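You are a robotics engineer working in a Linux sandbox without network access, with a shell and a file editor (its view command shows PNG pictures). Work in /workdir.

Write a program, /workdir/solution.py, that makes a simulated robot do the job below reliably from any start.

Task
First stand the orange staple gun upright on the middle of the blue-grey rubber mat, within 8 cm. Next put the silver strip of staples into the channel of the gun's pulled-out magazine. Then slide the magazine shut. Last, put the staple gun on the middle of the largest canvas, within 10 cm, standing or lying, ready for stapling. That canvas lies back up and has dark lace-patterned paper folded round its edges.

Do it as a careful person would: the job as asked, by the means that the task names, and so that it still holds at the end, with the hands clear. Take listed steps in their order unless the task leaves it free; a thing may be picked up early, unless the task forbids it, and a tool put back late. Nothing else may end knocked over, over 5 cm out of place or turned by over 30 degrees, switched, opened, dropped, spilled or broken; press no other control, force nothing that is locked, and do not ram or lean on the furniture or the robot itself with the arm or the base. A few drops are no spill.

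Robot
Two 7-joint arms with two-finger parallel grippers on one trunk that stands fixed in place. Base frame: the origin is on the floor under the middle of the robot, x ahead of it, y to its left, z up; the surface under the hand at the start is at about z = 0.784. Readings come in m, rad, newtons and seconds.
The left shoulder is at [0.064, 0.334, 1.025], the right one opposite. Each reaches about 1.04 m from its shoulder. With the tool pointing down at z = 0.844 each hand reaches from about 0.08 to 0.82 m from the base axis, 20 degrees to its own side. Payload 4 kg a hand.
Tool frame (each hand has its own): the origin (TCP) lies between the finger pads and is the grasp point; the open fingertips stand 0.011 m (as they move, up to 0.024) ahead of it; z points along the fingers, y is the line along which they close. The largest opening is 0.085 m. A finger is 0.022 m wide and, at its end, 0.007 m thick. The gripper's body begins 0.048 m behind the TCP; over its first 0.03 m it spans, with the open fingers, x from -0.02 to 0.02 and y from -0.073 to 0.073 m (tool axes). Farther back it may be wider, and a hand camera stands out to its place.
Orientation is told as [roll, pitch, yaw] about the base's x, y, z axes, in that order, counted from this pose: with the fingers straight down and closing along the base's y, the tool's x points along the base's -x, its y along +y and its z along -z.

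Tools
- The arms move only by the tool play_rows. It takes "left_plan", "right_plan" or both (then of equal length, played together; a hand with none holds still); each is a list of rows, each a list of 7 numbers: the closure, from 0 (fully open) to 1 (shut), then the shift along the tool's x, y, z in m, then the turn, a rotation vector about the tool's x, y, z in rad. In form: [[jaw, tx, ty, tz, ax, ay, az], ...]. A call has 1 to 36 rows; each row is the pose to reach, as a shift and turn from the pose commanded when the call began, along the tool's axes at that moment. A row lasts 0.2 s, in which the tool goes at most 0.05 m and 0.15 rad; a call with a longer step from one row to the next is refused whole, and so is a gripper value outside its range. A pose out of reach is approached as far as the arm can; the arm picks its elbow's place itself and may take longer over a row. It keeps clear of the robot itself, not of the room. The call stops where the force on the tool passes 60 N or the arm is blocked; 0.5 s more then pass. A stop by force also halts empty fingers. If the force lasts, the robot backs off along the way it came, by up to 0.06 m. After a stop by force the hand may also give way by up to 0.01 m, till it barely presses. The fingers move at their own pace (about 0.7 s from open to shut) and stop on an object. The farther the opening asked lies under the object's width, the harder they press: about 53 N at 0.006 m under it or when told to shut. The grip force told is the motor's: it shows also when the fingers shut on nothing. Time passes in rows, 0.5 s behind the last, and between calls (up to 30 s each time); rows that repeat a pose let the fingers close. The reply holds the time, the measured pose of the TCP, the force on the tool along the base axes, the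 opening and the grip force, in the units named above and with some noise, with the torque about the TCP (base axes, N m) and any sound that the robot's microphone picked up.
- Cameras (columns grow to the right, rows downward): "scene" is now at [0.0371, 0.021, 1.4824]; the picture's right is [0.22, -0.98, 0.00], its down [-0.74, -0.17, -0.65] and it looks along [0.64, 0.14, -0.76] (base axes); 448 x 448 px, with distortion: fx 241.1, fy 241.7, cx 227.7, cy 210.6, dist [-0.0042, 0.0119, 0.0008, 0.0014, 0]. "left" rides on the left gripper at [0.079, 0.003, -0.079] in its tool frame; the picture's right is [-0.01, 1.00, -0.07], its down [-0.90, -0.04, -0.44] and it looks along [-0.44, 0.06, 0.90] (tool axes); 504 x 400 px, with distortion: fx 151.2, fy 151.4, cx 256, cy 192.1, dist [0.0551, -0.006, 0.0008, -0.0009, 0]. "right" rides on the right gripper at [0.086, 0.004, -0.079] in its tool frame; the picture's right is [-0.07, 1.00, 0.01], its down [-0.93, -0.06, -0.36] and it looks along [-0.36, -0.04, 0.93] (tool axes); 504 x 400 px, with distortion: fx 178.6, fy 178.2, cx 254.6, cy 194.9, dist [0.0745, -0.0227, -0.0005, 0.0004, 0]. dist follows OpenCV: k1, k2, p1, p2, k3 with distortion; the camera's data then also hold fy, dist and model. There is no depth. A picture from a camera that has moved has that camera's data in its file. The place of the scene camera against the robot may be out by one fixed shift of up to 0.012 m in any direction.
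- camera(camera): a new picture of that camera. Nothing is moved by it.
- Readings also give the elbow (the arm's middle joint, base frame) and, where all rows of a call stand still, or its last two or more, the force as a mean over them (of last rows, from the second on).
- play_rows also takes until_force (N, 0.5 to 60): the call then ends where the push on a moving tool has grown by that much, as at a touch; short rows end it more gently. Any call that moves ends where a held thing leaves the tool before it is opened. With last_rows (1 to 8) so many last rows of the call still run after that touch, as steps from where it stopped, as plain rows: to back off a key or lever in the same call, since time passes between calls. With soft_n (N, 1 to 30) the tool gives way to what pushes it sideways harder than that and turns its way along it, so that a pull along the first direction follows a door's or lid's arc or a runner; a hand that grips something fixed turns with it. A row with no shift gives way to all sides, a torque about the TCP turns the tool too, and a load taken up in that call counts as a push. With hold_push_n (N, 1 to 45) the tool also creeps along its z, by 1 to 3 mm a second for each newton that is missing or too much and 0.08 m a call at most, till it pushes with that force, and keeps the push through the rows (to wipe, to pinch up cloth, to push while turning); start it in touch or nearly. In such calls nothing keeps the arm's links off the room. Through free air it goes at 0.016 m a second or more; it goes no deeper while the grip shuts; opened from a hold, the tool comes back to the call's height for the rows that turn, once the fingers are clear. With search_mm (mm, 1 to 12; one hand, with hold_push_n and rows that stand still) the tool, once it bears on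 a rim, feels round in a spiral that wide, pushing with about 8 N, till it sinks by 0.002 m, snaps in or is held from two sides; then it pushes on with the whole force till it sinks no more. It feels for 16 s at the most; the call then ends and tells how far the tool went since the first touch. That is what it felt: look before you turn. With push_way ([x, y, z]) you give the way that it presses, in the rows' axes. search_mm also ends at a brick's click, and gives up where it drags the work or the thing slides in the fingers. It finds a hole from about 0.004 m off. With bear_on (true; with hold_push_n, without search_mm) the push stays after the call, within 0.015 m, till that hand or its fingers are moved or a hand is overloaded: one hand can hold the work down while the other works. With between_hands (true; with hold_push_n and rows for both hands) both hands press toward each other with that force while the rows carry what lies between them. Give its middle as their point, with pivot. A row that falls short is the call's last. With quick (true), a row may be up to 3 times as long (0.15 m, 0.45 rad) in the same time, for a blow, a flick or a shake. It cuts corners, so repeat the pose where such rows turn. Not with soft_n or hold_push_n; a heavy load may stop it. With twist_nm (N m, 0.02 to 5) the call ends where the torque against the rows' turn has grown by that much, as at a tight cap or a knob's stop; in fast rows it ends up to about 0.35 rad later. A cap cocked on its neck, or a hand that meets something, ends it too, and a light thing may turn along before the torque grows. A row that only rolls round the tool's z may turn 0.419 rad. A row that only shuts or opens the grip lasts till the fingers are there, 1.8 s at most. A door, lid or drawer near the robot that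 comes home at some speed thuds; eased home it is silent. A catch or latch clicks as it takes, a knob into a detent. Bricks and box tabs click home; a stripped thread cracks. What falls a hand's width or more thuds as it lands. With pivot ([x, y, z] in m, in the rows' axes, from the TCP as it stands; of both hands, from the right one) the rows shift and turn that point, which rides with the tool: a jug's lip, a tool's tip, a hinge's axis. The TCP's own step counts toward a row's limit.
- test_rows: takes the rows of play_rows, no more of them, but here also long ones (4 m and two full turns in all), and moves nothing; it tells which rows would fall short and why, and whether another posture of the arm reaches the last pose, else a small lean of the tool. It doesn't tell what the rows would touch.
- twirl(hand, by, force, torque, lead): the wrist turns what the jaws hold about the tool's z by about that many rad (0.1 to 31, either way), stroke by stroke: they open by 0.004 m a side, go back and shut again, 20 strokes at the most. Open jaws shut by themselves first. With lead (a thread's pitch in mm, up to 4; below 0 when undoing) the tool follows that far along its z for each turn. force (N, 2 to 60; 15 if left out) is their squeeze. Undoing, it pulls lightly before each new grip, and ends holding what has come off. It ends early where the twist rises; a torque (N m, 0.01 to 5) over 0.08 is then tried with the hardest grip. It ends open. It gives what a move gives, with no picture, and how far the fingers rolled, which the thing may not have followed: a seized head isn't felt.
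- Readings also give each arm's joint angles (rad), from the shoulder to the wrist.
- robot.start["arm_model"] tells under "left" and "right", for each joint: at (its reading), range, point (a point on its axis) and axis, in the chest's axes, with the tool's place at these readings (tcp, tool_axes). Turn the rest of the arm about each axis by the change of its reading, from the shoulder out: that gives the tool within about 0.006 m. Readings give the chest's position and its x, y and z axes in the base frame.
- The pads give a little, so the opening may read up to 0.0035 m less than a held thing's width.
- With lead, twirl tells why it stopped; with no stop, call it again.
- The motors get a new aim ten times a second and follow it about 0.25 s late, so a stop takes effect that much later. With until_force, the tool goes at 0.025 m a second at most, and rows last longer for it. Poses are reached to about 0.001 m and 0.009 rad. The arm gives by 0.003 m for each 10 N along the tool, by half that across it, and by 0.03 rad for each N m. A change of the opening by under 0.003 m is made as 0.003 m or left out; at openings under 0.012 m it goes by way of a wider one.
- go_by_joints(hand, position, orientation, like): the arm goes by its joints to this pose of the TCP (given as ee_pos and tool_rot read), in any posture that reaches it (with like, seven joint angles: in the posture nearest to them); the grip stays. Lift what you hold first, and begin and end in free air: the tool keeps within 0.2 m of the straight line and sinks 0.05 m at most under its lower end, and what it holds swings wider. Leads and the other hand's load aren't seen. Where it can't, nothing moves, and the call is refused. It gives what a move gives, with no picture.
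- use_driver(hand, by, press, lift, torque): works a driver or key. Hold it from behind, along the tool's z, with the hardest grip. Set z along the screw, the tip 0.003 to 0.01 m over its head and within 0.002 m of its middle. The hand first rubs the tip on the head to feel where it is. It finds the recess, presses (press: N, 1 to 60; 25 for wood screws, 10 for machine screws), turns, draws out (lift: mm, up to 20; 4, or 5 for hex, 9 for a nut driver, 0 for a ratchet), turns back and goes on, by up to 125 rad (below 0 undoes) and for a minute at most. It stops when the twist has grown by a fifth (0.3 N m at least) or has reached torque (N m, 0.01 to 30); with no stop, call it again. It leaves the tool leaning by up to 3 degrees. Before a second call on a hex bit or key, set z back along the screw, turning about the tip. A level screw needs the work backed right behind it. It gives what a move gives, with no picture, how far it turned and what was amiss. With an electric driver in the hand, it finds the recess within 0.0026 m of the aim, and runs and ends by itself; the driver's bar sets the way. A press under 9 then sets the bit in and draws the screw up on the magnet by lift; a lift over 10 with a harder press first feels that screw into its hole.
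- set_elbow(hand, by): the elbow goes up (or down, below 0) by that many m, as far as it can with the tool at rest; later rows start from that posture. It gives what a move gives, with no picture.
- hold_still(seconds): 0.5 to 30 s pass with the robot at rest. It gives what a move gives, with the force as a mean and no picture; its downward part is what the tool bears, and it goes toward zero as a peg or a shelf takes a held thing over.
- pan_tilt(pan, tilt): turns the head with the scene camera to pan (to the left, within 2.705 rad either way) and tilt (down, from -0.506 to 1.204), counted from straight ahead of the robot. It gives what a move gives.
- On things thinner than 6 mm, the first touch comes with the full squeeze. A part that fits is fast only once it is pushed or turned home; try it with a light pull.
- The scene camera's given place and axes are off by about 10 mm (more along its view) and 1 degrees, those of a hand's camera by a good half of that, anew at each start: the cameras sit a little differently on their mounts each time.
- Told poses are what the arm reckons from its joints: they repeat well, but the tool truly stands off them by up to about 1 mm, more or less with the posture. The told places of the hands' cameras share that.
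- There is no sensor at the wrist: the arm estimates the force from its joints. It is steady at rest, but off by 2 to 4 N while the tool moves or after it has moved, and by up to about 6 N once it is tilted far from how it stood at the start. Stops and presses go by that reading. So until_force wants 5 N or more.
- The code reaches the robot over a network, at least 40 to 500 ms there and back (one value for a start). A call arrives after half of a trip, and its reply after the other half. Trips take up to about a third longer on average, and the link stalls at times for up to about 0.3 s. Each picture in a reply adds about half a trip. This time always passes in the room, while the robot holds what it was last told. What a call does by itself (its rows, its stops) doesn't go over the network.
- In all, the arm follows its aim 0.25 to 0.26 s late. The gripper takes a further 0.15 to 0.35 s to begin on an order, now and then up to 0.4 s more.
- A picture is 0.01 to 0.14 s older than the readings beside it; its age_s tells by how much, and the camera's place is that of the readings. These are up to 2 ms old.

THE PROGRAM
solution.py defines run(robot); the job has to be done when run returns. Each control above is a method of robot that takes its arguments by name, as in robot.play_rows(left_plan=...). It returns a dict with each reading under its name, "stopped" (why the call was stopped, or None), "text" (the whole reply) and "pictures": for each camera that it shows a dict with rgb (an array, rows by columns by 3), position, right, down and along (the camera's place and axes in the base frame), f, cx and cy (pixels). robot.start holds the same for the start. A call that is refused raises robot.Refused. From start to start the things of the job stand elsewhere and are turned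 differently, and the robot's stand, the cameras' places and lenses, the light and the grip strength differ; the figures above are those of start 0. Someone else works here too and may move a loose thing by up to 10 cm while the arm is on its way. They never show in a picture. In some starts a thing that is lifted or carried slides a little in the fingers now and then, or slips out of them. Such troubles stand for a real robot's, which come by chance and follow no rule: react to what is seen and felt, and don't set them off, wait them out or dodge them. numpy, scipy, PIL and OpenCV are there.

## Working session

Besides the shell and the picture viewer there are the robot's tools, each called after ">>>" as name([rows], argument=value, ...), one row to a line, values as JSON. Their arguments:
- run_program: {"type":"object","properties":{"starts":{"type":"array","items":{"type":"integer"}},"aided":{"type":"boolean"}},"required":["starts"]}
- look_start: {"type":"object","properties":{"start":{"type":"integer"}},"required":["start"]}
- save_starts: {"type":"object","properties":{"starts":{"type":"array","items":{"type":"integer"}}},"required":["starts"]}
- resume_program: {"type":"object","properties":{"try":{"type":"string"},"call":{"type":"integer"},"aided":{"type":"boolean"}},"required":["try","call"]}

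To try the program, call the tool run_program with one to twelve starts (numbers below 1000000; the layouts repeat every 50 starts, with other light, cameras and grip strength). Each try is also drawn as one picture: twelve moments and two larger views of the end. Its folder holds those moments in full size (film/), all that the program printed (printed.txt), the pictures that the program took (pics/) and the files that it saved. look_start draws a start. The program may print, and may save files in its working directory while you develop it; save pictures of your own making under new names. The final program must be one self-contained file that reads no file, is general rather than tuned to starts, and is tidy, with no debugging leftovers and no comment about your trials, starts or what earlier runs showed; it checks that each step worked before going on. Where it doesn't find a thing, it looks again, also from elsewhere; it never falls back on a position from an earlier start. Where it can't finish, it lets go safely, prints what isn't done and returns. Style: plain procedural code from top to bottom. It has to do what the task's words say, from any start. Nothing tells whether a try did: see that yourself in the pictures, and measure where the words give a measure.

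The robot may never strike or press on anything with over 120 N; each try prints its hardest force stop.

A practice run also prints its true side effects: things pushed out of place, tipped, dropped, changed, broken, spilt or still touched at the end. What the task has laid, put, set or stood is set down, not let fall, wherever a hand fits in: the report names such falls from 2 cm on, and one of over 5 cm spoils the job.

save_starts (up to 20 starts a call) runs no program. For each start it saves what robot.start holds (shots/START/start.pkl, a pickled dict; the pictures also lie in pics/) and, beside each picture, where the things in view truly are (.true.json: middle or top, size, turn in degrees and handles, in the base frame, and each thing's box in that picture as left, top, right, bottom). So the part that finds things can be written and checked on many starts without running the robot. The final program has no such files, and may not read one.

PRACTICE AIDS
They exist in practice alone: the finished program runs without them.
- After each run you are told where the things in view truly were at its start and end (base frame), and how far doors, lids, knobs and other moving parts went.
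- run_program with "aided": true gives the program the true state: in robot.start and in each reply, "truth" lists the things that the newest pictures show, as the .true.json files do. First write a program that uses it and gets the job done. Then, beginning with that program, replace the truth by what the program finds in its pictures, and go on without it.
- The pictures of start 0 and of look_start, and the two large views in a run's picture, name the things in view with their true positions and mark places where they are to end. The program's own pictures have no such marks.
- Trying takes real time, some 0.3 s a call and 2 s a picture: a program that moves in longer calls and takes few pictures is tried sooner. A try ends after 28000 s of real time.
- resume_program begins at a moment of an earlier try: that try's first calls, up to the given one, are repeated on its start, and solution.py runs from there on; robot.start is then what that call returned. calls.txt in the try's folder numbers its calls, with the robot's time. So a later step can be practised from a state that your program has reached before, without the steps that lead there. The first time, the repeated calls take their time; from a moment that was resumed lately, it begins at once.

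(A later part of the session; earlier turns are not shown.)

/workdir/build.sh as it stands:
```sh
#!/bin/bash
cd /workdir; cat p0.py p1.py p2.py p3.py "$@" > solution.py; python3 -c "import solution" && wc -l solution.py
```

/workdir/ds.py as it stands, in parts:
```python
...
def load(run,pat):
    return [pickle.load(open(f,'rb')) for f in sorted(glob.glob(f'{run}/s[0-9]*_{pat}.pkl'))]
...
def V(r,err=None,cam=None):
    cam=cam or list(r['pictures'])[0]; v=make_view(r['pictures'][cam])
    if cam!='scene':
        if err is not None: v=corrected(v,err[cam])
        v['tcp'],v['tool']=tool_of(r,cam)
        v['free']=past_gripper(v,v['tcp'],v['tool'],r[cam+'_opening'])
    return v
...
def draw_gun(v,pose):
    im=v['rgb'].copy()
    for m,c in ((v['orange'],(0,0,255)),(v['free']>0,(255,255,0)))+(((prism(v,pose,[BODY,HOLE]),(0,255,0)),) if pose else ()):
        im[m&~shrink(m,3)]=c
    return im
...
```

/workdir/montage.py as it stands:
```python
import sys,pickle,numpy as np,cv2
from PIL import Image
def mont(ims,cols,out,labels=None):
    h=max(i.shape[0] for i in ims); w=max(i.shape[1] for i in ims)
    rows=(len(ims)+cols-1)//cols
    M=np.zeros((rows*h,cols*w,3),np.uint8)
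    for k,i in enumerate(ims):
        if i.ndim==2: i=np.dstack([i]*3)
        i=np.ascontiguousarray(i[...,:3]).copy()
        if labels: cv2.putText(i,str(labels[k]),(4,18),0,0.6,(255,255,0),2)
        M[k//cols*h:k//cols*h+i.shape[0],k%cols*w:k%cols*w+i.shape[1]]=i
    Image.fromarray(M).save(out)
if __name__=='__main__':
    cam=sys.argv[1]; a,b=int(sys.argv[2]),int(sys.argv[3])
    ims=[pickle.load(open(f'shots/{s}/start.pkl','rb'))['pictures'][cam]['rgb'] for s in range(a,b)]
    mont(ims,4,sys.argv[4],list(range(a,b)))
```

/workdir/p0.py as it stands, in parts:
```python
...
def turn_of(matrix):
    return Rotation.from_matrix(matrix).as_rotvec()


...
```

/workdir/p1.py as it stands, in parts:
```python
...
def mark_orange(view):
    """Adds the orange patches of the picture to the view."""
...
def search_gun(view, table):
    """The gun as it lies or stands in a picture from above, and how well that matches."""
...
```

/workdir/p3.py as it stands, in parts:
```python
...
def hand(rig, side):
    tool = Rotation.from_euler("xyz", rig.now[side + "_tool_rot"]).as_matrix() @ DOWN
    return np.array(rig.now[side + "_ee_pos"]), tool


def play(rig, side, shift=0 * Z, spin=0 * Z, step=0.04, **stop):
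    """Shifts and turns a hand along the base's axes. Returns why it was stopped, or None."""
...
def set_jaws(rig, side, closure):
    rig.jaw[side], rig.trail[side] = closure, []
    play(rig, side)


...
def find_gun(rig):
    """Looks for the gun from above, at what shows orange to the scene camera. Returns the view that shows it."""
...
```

View /workdir/runs/012_start2/film.png

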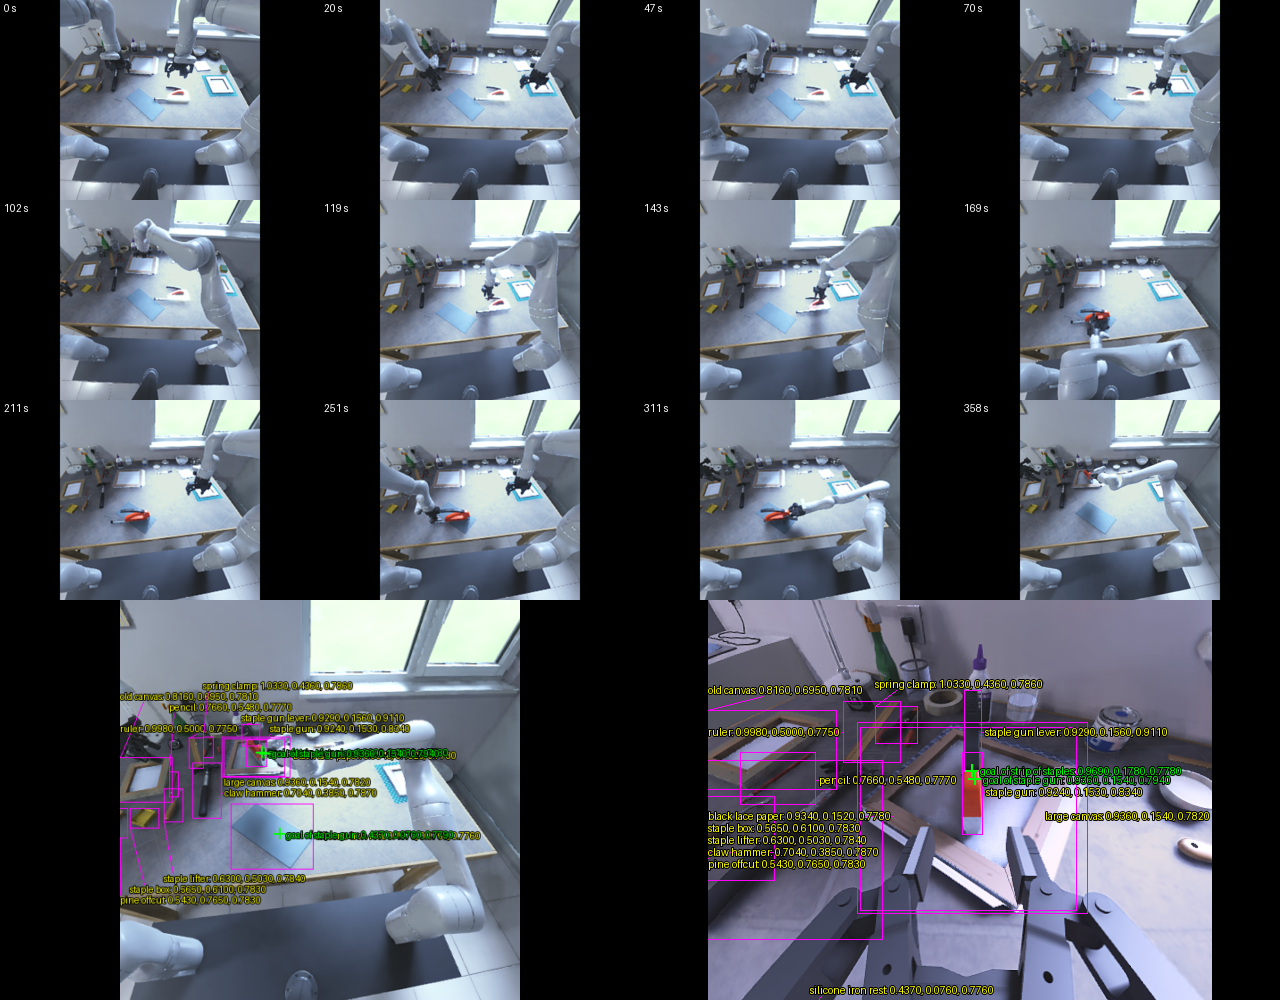

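```bash
cd /workdir && sed -n '172,190p' runs/012_start2/calls.txt | cut -c1-150; cat > e1.py <<'EOF'


def run(robot):
    rig = SimpleNamespace(robot=robot, now=robot.hold_still(seconds=0.5), jaw={"left": 0.0, "right": 1.0}, trail={"left": [], "right": []})
    def say(tag):
        t = rig.now['truth']; T = {x['name']: x for x in (t.get('things', t) if isinstance(t, dict) else t)}
        print(tag, rig.now['time_s'], T['staple gun']['centre'], T.get('strip of staples', {}).get('centre'), rig.now['right_ft_force'][2], [x for x in rig.now['text'].split('\n') if 'heard' in x])
    say('start')
    for k in range(9):
        s = play(rig, 'right', -0.005 * Z, step=0.002, until_force=7); say('down')
        if s: break
    rig.now = robot.hold_still(seconds=3); say('wait')
    set_jaws(rig, 'right', 0.4); say('open')
    for k in range(3):
        rig.now = robot.hold_still(seconds=1); say('wait')
    play(rig, 'right', -0.06 * hand(rig, 'right')[1][:, 2]); say('back')
    for k in range(3):
        rig.now = robot.hold_still(seconds=2); say('wait')
EOF
./build.sh e1.py
```

```text
172 332.1 s camera
173 335.6 s play_rows
174 337.1 s hold_still
175 337.4 s camera
176 339.7 s play_rows
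177 341.3 s hold_still
178 341.6 s camera
179 345.6 s play_rows
180 347.2 s play_rows
181 349.5 s play_rows
182 352.1 s play_rows
183 353.5 s hold_still
184 354.0 s camera
185 356.4 s play_rows
186 357.8 s hold_still
187 358.1 s camera
1103 solution.py
```

>>> resume_program(try="012_start2", call=177, aided=true)

```text
start 2: the program ran to its end; ended at 376 s after 18 calls; force stops 0; side effects: none; picture: runs/013_start2/film.png
truly, at the start (base frame, m): staple gun middle [0.522, -0.202, 0.788], turned 166.0 degrees; iron rest top [0.438, 0.076, 0.779], turned 139.0 degrees; strip of staples middle [0.466, 0.299, 0.777], turned -24.0 degrees; staple channel top [0.466, -0.056, 0.791], turned 166.0 degrees; staple magazine middle [0.47, -0.039, 0.791], slid to 0.0948 (shut 0.0, open 0.095); large canvas middle [0.936, 0.154, 0.782], turned 177.0 degrees; silicone iron rest middle [0.438, 0.076, 0.776], turned 139.0 degrees; staple gun lever middle [0.599, -0.196, 0.786], turned to -0.0 degrees (shut 0.0, open 27.0); staple lifter middle [0.63, 0.503, 0.784], turned -2.0 degrees; claw hammer middle [0.704, 0.385, 0.787], turned 7.0 degrees
truly, at the end (base frame, m): staple gun middle [0.924, 0.154, 0.834], turned -62.0 degrees; iron rest top [0.438, 0.076, 0.779], turned 139.0 degrees; strip of staples middle [13.686, -30.802, -100.003], turned -62.0 degrees; staple channel top [0.969, 0.178, 0.778], turned -62.0 degrees; staple magazine middle [0.984, 0.186, 0.782], slid to 0.0 (shut 0.0, open 0.095); large canvas middle [0.937, 0.155, 0.782], turned 177.0 degrees; staple gun lever middle [0.929, 0.157, 0.911], turned to -0.0 degrees (shut 0.0, open 27.0); black lace paper middle [0.935, 0.153, 0.778], its own corners [[1.079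, 0.301, 0.79], [0.791, 0.306, 0.796], [0.776, 0.009, 0.774], [1.064, -0.004, 0.792]], 86% lying open; staple lifter middle [0.63, 0.503, 0.784], turned -2.0 degrees; claw hammer middle [0.704, 0.385, 0.787], turned 7.0 degrees; pencil middle [0.766, 0.548, 0.777], turned 5.0 degrees; staple box middle [0.565, 0.61, 0.783], turned -114.0 degrees; old canvas middle [0.816, 0.695, 0.781], turned -80.0 degrees; glue bottle middle [1.155, 0.258, 0.858], turned -73.0 degrees; silicone iron rest middle [0.438, 0.076, 0.776], turned 139.0 degrees; paste dish middle [1.083, -0.178, 0.788], turned -107.0 degrees
truly, parts that move: staple magazine slides from 0 (shut) to 95 (open) mm: 94.8 at the start, 0 to 95 on the way, 0 at the end; staple gun lever turns from 0 (shut) to 27 (open) degrees: -0 at the start, -0 to -0 on the way, -0 at the end
start 342.0 [0.923, 0.154, 0.865] [0.94, 0.162, 0.812] -5.7 []
down 343.5 [0.923, 0.154, 0.86] [0.94, 0.162, 0.807] -5.7 []
down 345.7 [0.924, 0.154, 0.856] [0.941, 0.162, 0.803] -5.4 []
down 347.1 [0.924, 0.154, 0.85] [0.941, 0.162, 0.798] -5.6 []
down 348.6 [0.923, 0.154, 0.845] [0.941, 0.162, 0.793] -5.8 []
down 350.1 [0.923, 0.154, 0.84] [0.941, 0.162, 0.788] -4.1 []
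down 351.6 [0.923, 0.154, 0.835] [0.94, 0.162, 0.783] -3.5 []
down 353.0 [0.924, 0.154, 0.834] [0.941, 0.162, 0.782] 2.5 []
down 354.4 [0.924, 0.154, 0.834] [0.944, 0.164, 0.782] 7.3 []
wait 358.2 [0.923, 0.154, 0.834] [0.948, 0.167, 0.782] -0.5 []
open 360.5 [0.924, 0.154, 0.834] [13.686, -30.802, -100.003] -0.6 []
wait 362.4 [0.924, 0.154, 0.834] [13.686, -30.802, -100.003] -0.6 []
wait 364.3 [0.924, 0.154, 0.834] [13.686, -30.802, -100.003] -0.6 []
wait 366.1 [0.924, 0.154, 0.834] [13.686, -30.802, -100.003] -0.6 []
back 367.6 [0.924, 0.154, 0.834] [13.686, -30.802, -100.003] -0.7 []
wait 370.4 [0.924, 0.154, 0.834] [13.686, -30.802, -100.003] -0.9 []
wait 373.4 [0.924, 0.154, 0.834] [13.686, -30.802, -100.003] -0.8 []
wait 376.3 [0.924, 0.154, 0.834] [13.686, -30.802, -100.003] -0.8 []
```

```bash
cd /workdir && cat > e1.py <<'EOF'


def run(robot):
    rig = SimpleNamespace(robot=robot, now=robot.hold_still(seconds=0.5), jaw={"left": 1.0, "right": 1.0}, trail={"left": [], "right": []})
    def say(tag):
        t = rig.now['truth']; T = {x['name']: x for x in (t.get('things', t) if isinstance(t, dict) else t)}
        print(tag, rig.now['time_s'], T['staple gun']['centre'], T.get('strip of staples', {}).get('centre'), rig.now['right_ft_force'][2], [x for x in rig.now['text'].split('\n') if 'heard' in x])
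    say('start')
    rig.now = robot.hold_still(seconds=3); say('wait')
    set_jaws(rig, 'right', 0.4); say('open')
    for k in range(2):
        rig.now = robot.hold_still(seconds=1); say('wait')
    play(rig, 'right', -0.06 * hand(rig, 'right')[1][:, 2]); say('back')
    for k in range(2):
        rig.now = robot.hold_still(seconds=3); say('wait')
EOF
./build.sh e1.py
```

```text
1100 solution.py
```

>>> resume_program(try="012_start2", call=155, aided=true)

```text
start 2: the program ran to its end; ended at 324 s after 8 calls; force stops 0; side effects: none; picture: runs/014_start2/film.png
truly, at the start (base frame, m): staple gun middle [0.522, -0.202, 0.788], turned 166.0 degrees; iron rest top [0.438, 0.076, 0.779], turned 139.0 degrees; strip of staples middle [0.466, 0.299, 0.777], turned -24.0 degrees; staple channel top [0.466, -0.056, 0.791], turned 166.0 degrees; staple magazine middle [0.47, -0.039, 0.791], slid to 0.0948 (shut 0.0, open 0.095); large canvas middle [0.936, 0.154, 0.782], turned 177.0 degrees; silicone iron rest middle [0.438, 0.076, 0.776], turned 139.0 degrees; staple gun lever middle [0.599, -0.196, 0.786], turned to -0.0 degrees (shut 0.0, open 27.0); staple lifter middle [0.63, 0.503, 0.784], turned -2.0 degrees; claw hammer middle [0.704, 0.385, 0.787], turned 7.0 degrees
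truly, at the end (base frame, m): staple gun middle [0.399, 0.056, 0.839], turned 0.0 degrees; iron rest top [0.438, 0.076, 0.779], turned 139.0 degrees; strip of staples middle [13.686, -30.802, -100.003], turned 0.0 degrees; staple channel top [0.399, 0.107, 0.782], turned 0.0 degrees; staple magazine middle [0.399, 0.124, 0.787], slid to 0.0 (shut 0.0, open 0.095); large canvas middle [0.936, 0.154, 0.782], turned 177.0 degrees; staple gun lever middle [0.399, 0.062, 0.915], turned to -0.0 degrees (shut 0.0, open 27.0); silicone iron rest middle [0.438, 0.076, 0.776], turned 139.0 degrees; staple lifter middle [0.63, 0.503, 0.784], turned -2.0 degrees; staple box middle [0.565, 0.61, 0.783], turned -114.0 degrees; claw hammer middle [0.704, 0.385, 0.787], turned 7.0 degrees
truly, parts that move: staple magazine slides from 0 (shut) to 95 (open) mm: 94.8 at the start, 0 to 95 on the way, 0 at the end; staple gun lever turns from 0 (shut) to 27 (open) degrees: -0 at the start, -0 to -0 on the way, -0 at the end
start 305.8 [0.399, 0.056, 0.839] [0.4, 0.105, 0.786] 1.3 []
wait 309.7 [0.399, 0.056, 0.839] [0.4, 0.105, 0.786] 1.6 []
open 311.1 [0.399, 0.056, 0.839] [0.4, 0.105, 0.786] 1.0 []
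wait 313.0 [0.399, 0.056, 0.839] [13.686, -30.802, -100.003] 1.0 []
wait 314.9 [0.399, 0.056, 0.839] [13.686, -30.802, -100.003] 1.0 []
back 316.1 [0.399, 0.056, 0.839] [13.686, -30.802, -100.003] -0.4 []
wait 319.9 [0.399, 0.056, 0.839] [13.686, -30.802, -100.003] 0.6 []
wait 323.8 [0.399, 0.056, 0.839] [13.686, -30.802, -100.003] 0.6 []
```

```bash
cd /workdir && cat >> ds.py <<'EOF'
def W(f):
    r=pickle.load(open(f,'rb')); v=V(r,r['error']); mark_orange(v); v['r']=r; v['table']=r['table']; return v
def G(pat): return sorted(glob.glob(pat),key=lambda s:[int(x) for x in re.findall(r'\d+',s)])
EOF
cat > t24.py <<'EOF'
from ds import *
fs=G('runs/012_start0/s0[58]*find_gun.pkl')[1:]+G('runs/012_start2/s09[69]*find_gun.pkl')+G('runs/012_start2/s1[58][79]*.pkl')
ims=[]
for f in fs:
    v=W(f); p,s=search_gun(v,v['table']); ims.append(draw_gun(v,p))
mont(ims,4,'v/a.png',[f[9:24] for f in fs])
EOF
python3 t24.py
```

```text
(no output)
```

View /workdir/v/a.png

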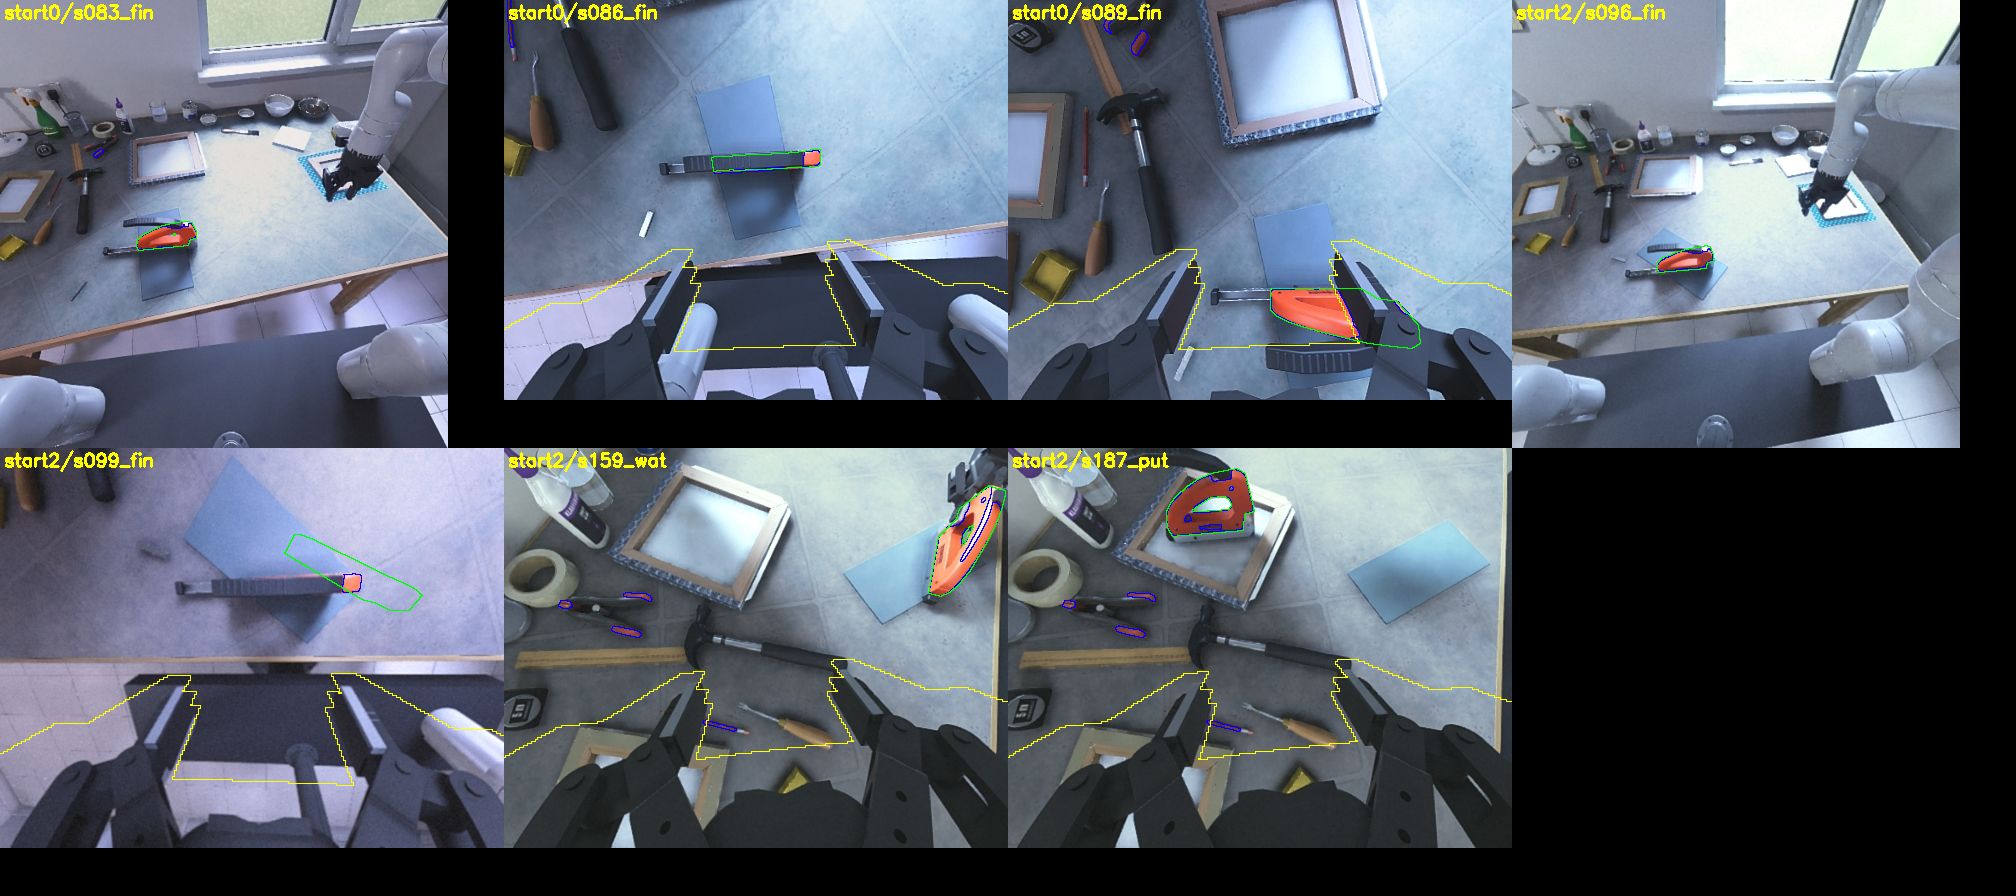

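```bash
cd /workdir && cat > e1.py <<'EOF'


def run(robot):
    np.set_printoptions(precision=2, suppress=True)
    rig = SimpleNamespace(robot=robot, now=robot.hold_still(seconds=0.5), jaw={"left": 1.0, "right": 0.0}, trail={"left": [], "right": []})
    p0, R0 = hand(rig, 'left'); c = [p0.copy()]
    def go(tag, d, **k):
        if d is None: rig.now = robot.hold_still(seconds=1)
        else:
            d = np.array(d) / 1000; n = k.pop('n', 1); c[0] = c[0] + d
            rig.now = robot.play_rows(left_plan=[[1.0] + (d @ R0 * (i + 1) / n).tolist() + [0, 0, 0] for i in range(n)], **k)
        p, R = hand(rig, 'left')
        print(tag, (p - c[0]) * 1000, turn_of(R @ R0.T) * 1000, 'tip', ((p + 0.028 * R[:, 2]) - (c[0] + 0.028 * R0[:, 2]))[0] * 1000 // .01 / 100, rig.now['stopped'])
    for k in range(3): go('hold', None)
    for k in range(3): go('zero', [0, 0, 0])
    for k in range(6): go('down2', [0, 0, -2], n=2)
    go('hold', None)
    for k in range(2):
        go('up12', [0, 0, 12]); go('down6', [0, 0, -6], n=6); go('down6', [0, 0, -6], n=6)
    for k in range(4): go('x+.3', [0.3, 0, 0])
    for k in range(4): go('x-.3', [-0.3, 0, 0])
    go('up12', [0, 0, 12])
    for k in range(6): go('down2u', [0, 0, -2], n=2, until_force=9)
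EOF
./build.sh e1.py
```

```text
1108 solution.py
```

>>> resume_program(try="012_start2", call=127)

```text
start 2: the program ran to its end; ended at 300 s after 35 calls; force stops 0; side effects: staple strip is still touched; picture: runs/015_start2/film.png
truly, at the start (base frame, m): staple gun middle [0.522, -0.202, 0.788], turned 166.0 degrees; iron rest top [0.438, 0.076, 0.779], turned 139.0 degrees; strip of staples middle [0.466, 0.299, 0.777], turned -24.0 degrees; staple channel top [0.466, -0.056, 0.791], turned 166.0 degrees; staple magazine middle [0.47, -0.039, 0.791], slid to 0.0948 (shut 0.0, open 0.095); large canvas middle [0.936, 0.154, 0.782], turned 177.0 degrees; silicone iron rest middle [0.438, 0.076, 0.776], turned 139.0 degrees; staple gun lever middle [0.599, -0.196, 0.786], turned to -0.0 degrees (shut 0.0, open 27.0); staple lifter middle [0.63, 0.503, 0.784], turned -2.0 degrees; claw hammer middle [0.704, 0.385, 0.787], turned 7.0 degrees
truly, at the end (base frame, m): staple gun middle [0.398, 0.057, 0.839], turned 0.0 degrees; iron rest top [0.438, 0.076, 0.779], turned 139.0 degrees; strip of staples middle [0.398, 0.206, 0.804], turned 0.0 degrees; staple channel top [0.398, 0.203, 0.782], turned 0.0 degrees; staple magazine middle [0.398, 0.22, 0.787], slid to 0.095 (shut 0.0, open 0.095); large canvas middle [0.936, 0.154, 0.782], turned 177.0 degrees; silicone iron rest middle [0.438, 0.076, 0.776], turned 139.0 degrees; staple gun lever middle [0.398, 0.062, 0.915], turned to -0.0 degrees (shut 0.0, open 27.0); staple lifter middle [0.63, 0.503, 0.784], turned -2.0 degrees; claw hammer middle [0.704, 0.385, 0.787], turned 7.0 degrees; staple box middle [0.565, 0.61, 0.783], turned -114.0 degrees; small canvas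 middle [0.667, -0.612, 0.782], turned -86.0 degrees; teal dotted cotton middle [0.667, -0.613, 0.774], its own corners [[0.521, -0.485, 0.774], [0.539, -0.755, 0.774], [0.81, -0.738, 0.774], [0.792, -0.469, 0.774]], 100% lying open
truly, parts that move: staple magazine slides from 0 (shut) to 95 (open) mm: 94.8 at the start, 94.8 to 95 on the way, 95 at the end; staple gun lever turns from 0 (shut) to 27 (open) degrees: -0 at the start, -0 to -0 on the way, -0 at the end
hold [0. 0. 0.] [0. 0. 0.] tip 0.0 None
hold [0. 0. 0.] [0. 0. 0.] tip 0.0 None
hold [0. 0. 0.] [0. 0. 0.] tip 0.0 None
zero [0. 0. 0.] [0. 0. 0.] tip 0.0 None
zero [0. 0. 0.] [0. 0. 0.] tip 0.0 None
zero [0. 0. 0.] [0. 0. 0.] tip 0.0 None
down2 [0.4 0.1 0. ] [0. 0. 0.] tip 0.4 None
down2 [ 0.6 -0.1  0.1] [0. 0. 0.] tip 0.59 None
down2 [ 0.1  0.  -0.3] [0. 0. 0.] tip 0.09 None
down2 [ 0.3  0.2 -0.2] [0. 0. 0.] tip 0.3 None
down2 [0.5 0.1 0.7] [0. 0. 0.] tip 0.5 None
down2 [0.5 0.1 0.2] [0. 0. 0.] tip 0.5 None
hold [0.5 0.1 0.4] [0. 0. 0.] tip 0.5 None
up12 [ 0.3 -0.5  0.3] [-2.    0.01  0.  ] tip 0.29 None
down6 [0.1 0.  0.1] [0. 0. 0.] tip 0.09 None
down6 [-0.2 -0.1  0.2] [0. 0. 2.] tip -0.2 None
up12 [ 0.  -0.2  0. ] [0. 0. 0.] tip 0.0 None
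down6 [-0.1 -0.1  0.3] [0. 0. 0.] tip -0.1 None
down6 [ 0.4 -0.2  0.3] [0. 0. 2.] tip 0.4 None
x+.3 [ 0.1 -0.3  0.5] [0. 0. 0.] tip 0.09 None
x+.3 [-0.3 -0.2  0.5] [0. 0. 0.] tip -0.31 None
x+.3 [ 0.6 -0.4  0.1] [0. 0. 0.] tip 0.59 None
x+.3 [ 0.2 -0.4  0.1] [0. 0. 0.] tip 0.19 None
x-.3 [ 0.5 -0.4  0.1] [0. 0. 0.] tip 0.49 None
x-.3 [ 0.8 -0.4  0.1] [0. 0. 0.] tip 0.79 None
x-.3 [-0.1 -0.1  0.2] [0. 0. 0.] tip -0.1 None
x-.3 [ 0.4 -0.1  0.1] [0. 0. 0.] tip 0.4 None
up12 [ 0.2 -0.6  0.7] [0. 0. 0.] tip 0.2 None
down2u [ 0.5 -0.3  0.2] [0. 0. 0.] tip 0.5 None
down2u [ 0.6 -0.3  0.1] [0. 0. 0.] tip 0.59 None
down2u [ 0.  -0.5  0. ] [0. 0. 0.] tip 0.0 None
down2u [ 0.2 -0.4  0.4] [0. 0. 2.] tip 0.2 None
down2u [ 0.4 -0.4  0.2] [0. 0. 0.] tip 0.4 None
down2u [-0.1 -0.3 -0.1] [0. 0. 2.] tip -0.1 None
```

```bash
cd /workdir && ls && cat build.sh && cat p0.py
```

```text
F.npy
build.sh
cal.pkl
dbg.py
ds.py
e1.py
mc.py
mk.py
montage.py
mp.py
p0.py
p1.py
p2.py
p3.py
pics
runs
shots
solution.py
start0
t1.py
t10.py
t11.py
t12.py
t13.py
t14.py
t15.py
t16.py
t17.py
t18.py
t19.py
t2.py
t20.py
t21.py
t22.py
t23.py
t24.py
t3.py
t4.py
t5.py
t6.py
t7.py
t8.py
t9.py
tr.py
v
vis0.py
x1.py
x2.py
x3.py
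x4.py
x5.py
x6.py
x7.py
xkin.py
xlib.py
#!/bin/bash
cd /workdir; cat p0.py p1.py p2.py p3.py "$@" > solution.py; python3 -c "import solution" && wc -l solution.py
"""Stands the staple gun on the mat, loads and shuts its magazine, and puts it on the largest canvas.

The right hand handles the gun; the left hand handles the strip and pushes the magazine.
"""
from itertools import product
from types import SimpleNamespace

import cv2
import numpy as np
from numpy.linalg import norm
from scipy.ndimage import gaussian_filter, map_coordinates
from scipy.optimize import least_squares
from scipy.spatial.transform import Rotation

X, Y, Z = np.eye(3)
DOWN = np.diag([-1.0, 1.0, -1.0])


# ---------------------------------------------------------------- geometry

def unit(v):
    return np.asarray(v, float) / norm(v)


def turn(vector):
    """Rotation matrix of a rotation vector."""
    return cv2.Rodrigues(np.asarray(vector, float))[0]


def turn_of(matrix):
    return Rotation.from_matrix(matrix).as_rotvec()


def heading(angle):
    return np.array([np.cos(angle), np.sin(angle), 0.0])


def azimuth(v):
    return np.arctan2(v[1], v[0])


def flat(v):
    return np.array([v[0], v[1], 0.0])


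def axes(z, x):
    """Axes (as columns) with this z, and with x as near to the given one as it can be."""
    z = unit(z)
    x = unit(x - z * (z @ x))
    return np.column_stack([x, np.cross(z, x), z])


def at(pose, local):
    """Where points lie that are given in a pose, which is (origin, axes)."""
    return pose[0] + np.asarray(local) @ pose[1].T


def within(pose, points):
    return (points - pose[0]) @ pose[1]


def compose(pose, local_pose):
    return at(pose, local_pose[0]), pose[1] @ local_pose[1]


def inverse(pose):
    return -pose[0] @ pose[1], pose[1].T


# ---------------------------------------------------------------- pictures

def corrected(view, error):
    """The view with its camera shifted and turned by error, in the camera's own axes."""
    return dict(view, pos=view["pos"] + error[:3] @ view["R"], R=turn(error[3:]) @ view["R"])


def project(view, points):
    """Pixels of points; those behind the camera or far aside land outside the picture."""
    q = (points - view["pos"]) @ view["R"].T
    x, y = (q[..., i] / np.maximum(q[..., 2], 1e-3) for i in (0, 1))
    k1, k2, p1, p2, k3 = view["dist"]
    r2 = np.minimum(x * x + y * y, view["rim"])
    gain = 1 + k1 * r2 + k2 * r2 ** 2 + k3 * r2 ** 3 + np.clip(2 * (p1 * y + p2 * x), -0.02, 0.02)
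    return np.stack([x * gain + p2 * r2, y * gain + p1 * r2], -1) * view["f"] + view["c"]


def rays(view, pixels):
    seen = (pixels - view["c"]) / view["f"]
    k1, k2, p1, p2, k3 = view["dist"]
    q = seen
    for _ in range(8):
        r2 = np.minimum((q * q).sum(-1, keepdims=True), view["rim"])
        gain = 1 + k1 * r2 + k2 * r2 ** 2 + k3 * r2 ** 3 + 2 * (q @ [[p2], [p1]])
        q = (seen - r2 * [p2, p1]) / gain
    return q @ view["R"][:2] + view["R"][2]


def on_level(view, pixels, height):
    d = rays(view, pixels)
    return view["pos"] + d * (height - view["pos"][2]) / np.minimum(d[..., 2:], -1e-3)


def make_view(picture):
    height, width = picture["rgb"].shape[:2]
    f = np.array([picture["f"], picture.get("fy", picture["f"])])
    return {"rgb": np.ascontiguousarray(picture["rgb"], np.uint8), "pos": np.array(picture["position"], float),
            "R": np.array([picture["right"], picture["down"], picture["along"]], float),
            "f": f, "c": np.array([picture["cx"], picture["cy"]]), "dist": picture.get("dist", [0] * 5),
            "rim": 0.27 * (height ** 2 + width ** 2) / f[0] ** 2, "free": np.ones((height, width), np.float32)}


def past_gripper(view, tcp, tool, opening):
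    """Mask of the pixels of a hand's picture that its own gripper leaves free."""
    height, width = view["free"].shape
    d = rays(view, np.stack(np.meshgrid(np.arange(0.5, width, 2), np.arange(0.5, height, 2)), -1)) @ tool
    eye = (view["pos"] - tcp) @ tool
    tip = 0.027 - 0.013 * (opening / 0.085) ** 2
    hidden = np.zeros(d.shape[:2], bool)
    for x, ahead in ((-0.013, tip), (0.0, tip), (0.014, tip), (0.022, tip - 0.04)):
        p = eye + d * (x - eye[0]) / np.minimum(d[..., :1], -1e-3)
        out = np.abs(p[..., 1]) - opening / 2
        hidden |= (out > -0.001) & (p[..., 2] < np.minimum(ahead, tip - 1.5 * (out - 0.012))) | (p[..., 2] < -0.045)
    return cv2.resize((~hidden).astype(np.float32), (width, height), interpolation=cv2.INTER_NEAREST)


def level_grid(centre, half, step, angle=0.0):
    """Points of a level square about centre; the columns run along angle."""
    a = np.arange(-round(half / step), round(half / step) + 1) * step
    return centre + a[None, :, None] * heading(angle) + a[:, None, None] * heading(angle + np.pi / 2)


def sample(view, image, points):
    """What an image of the view shows at a grid of points, and which of them it sees."""
    uv = project(view, points).astype(np.float32)
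    seen = cv2.remap(view["free"], uv, None, cv2.INTER_LINEAR) > 0.99
    return cv2.remap(image, uv, None, cv2.INTER_LINEAR, borderMode=cv2.BORDER_REPLICATE), seen


def blur(image, sigma):
    return cv2.GaussianBlur(image, (0, 0), sigma)


def shrink(mask, size):
    return cv2.erode(mask.astype(np.uint8), np.ones((size, size), np.uint8)) > 0


def log_colour(view):
    return np.log(view["rgb"].astype(np.float32) + 20)


# ---------------------------------------------------------------- camera calibration

def table_matches(views, height):
    """Pixel pairs of patches of the table top that two of the views both show."""
    centre = flat(np.mean([on_level(v, v["c"] - [0, 50], height) for v in views], 0)) + height * Z
    step, half, reach = 0.0015, 14, 20
    grid = level_grid(centre, 0.33, step)
    maps = []
    for view in views:
        grey, seen = sample(view, blur(log_colour(view).mean(-1), 0.6), grid)
        seen &= norm(grid - view["pos"], axis=-1) < 1.9 * (view["pos"][2] - height)
        maps.append((np.tanh((blur(grey, 1.0) - blur(grey, 3.5)) / 0.03), shrink(seen, 2 * half + 7)))
    places = range(half + reach, len(grid) - half - reach, 16)
    matches = []
    for i, (a, seen_a) in enumerate(maps):
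        for j, (b, seen_b) in enumerate(maps[:i]):
            pairs = []
            for r, c in [(r, c) for r in places for c in places if seen_a[r, c] and seen_b[r, c]]:
                n = half + reach
                score = cv2.matchTemplate(b[r - n:r + n + 1, c - n:c + n + 1],
                                          a[r - half:r + half + 1, c - half:c + half + 1], cv2.TM_CCOEFF_NORMED)
                _, best, _, (x, y) = cv2.minMaxLoc(score)
                if best < 0.5 or min(x, y) < 1 or max(x, y) >= 2 * reach:
                    continue
                peak = [k - reach + (s[2] - s[0]) / (4 * s[1] - 2 * s[0] - 2 * s[2] + 1e-9)
                        for k, s in ((x, score[y, x - 1:x + 2]), (y, score[y - 1:y + 2, x]))]
                if cv2.circle(score, (x, y), 4, 0, -1).max() < best - 0.1:
                    pairs.append([grid[r, c], grid[r, c] + step * flat(peak)])
            if pairs:
                pairs = np.array(pairs)
                matches.append((i, j, project(views[i], pairs[:, 0]), project(views[j], pairs[:, 1])))
    return matches


def calibrate(views, height):
    """How a hand's camera truly sits, the table's height, and how many patches agree on that."""
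    def misfit(x):
        fixed = [corrected(v, x[:6]) for v in views]
        return np.concatenate([(on_level(fixed[i], a, x[6]) - on_level(fixed[j], b, x[6]))[:, :2]
                               for i, j, a, b in matches])

    x = np.r_[np.zeros(6), height]
    for scales in ((0.01, 0.005, 0.003, 0.002, 0.001), (0.002, 0.001, 0.001, 0.0007)):
        matches = table_matches([corrected(v, x[:6]) for v in views], x[6])
        if not matches:
            return np.zeros(6), height, 0
        for scale in scales:
            weight = 1 / (1 + (misfit(x) ** 2).sum(1, keepdims=True) / scale ** 2) / scale
            x = least_squares(lambda x: np.r_[(misfit(x) * weight).ravel(), x[:3] / 0.005, x[3:6] / 0.008],
                              x, x_scale=0.01, max_nfev=4).x
    return x[:6], x[6], int((norm(misfit(x), axis=1) < 0.001).sum())
```

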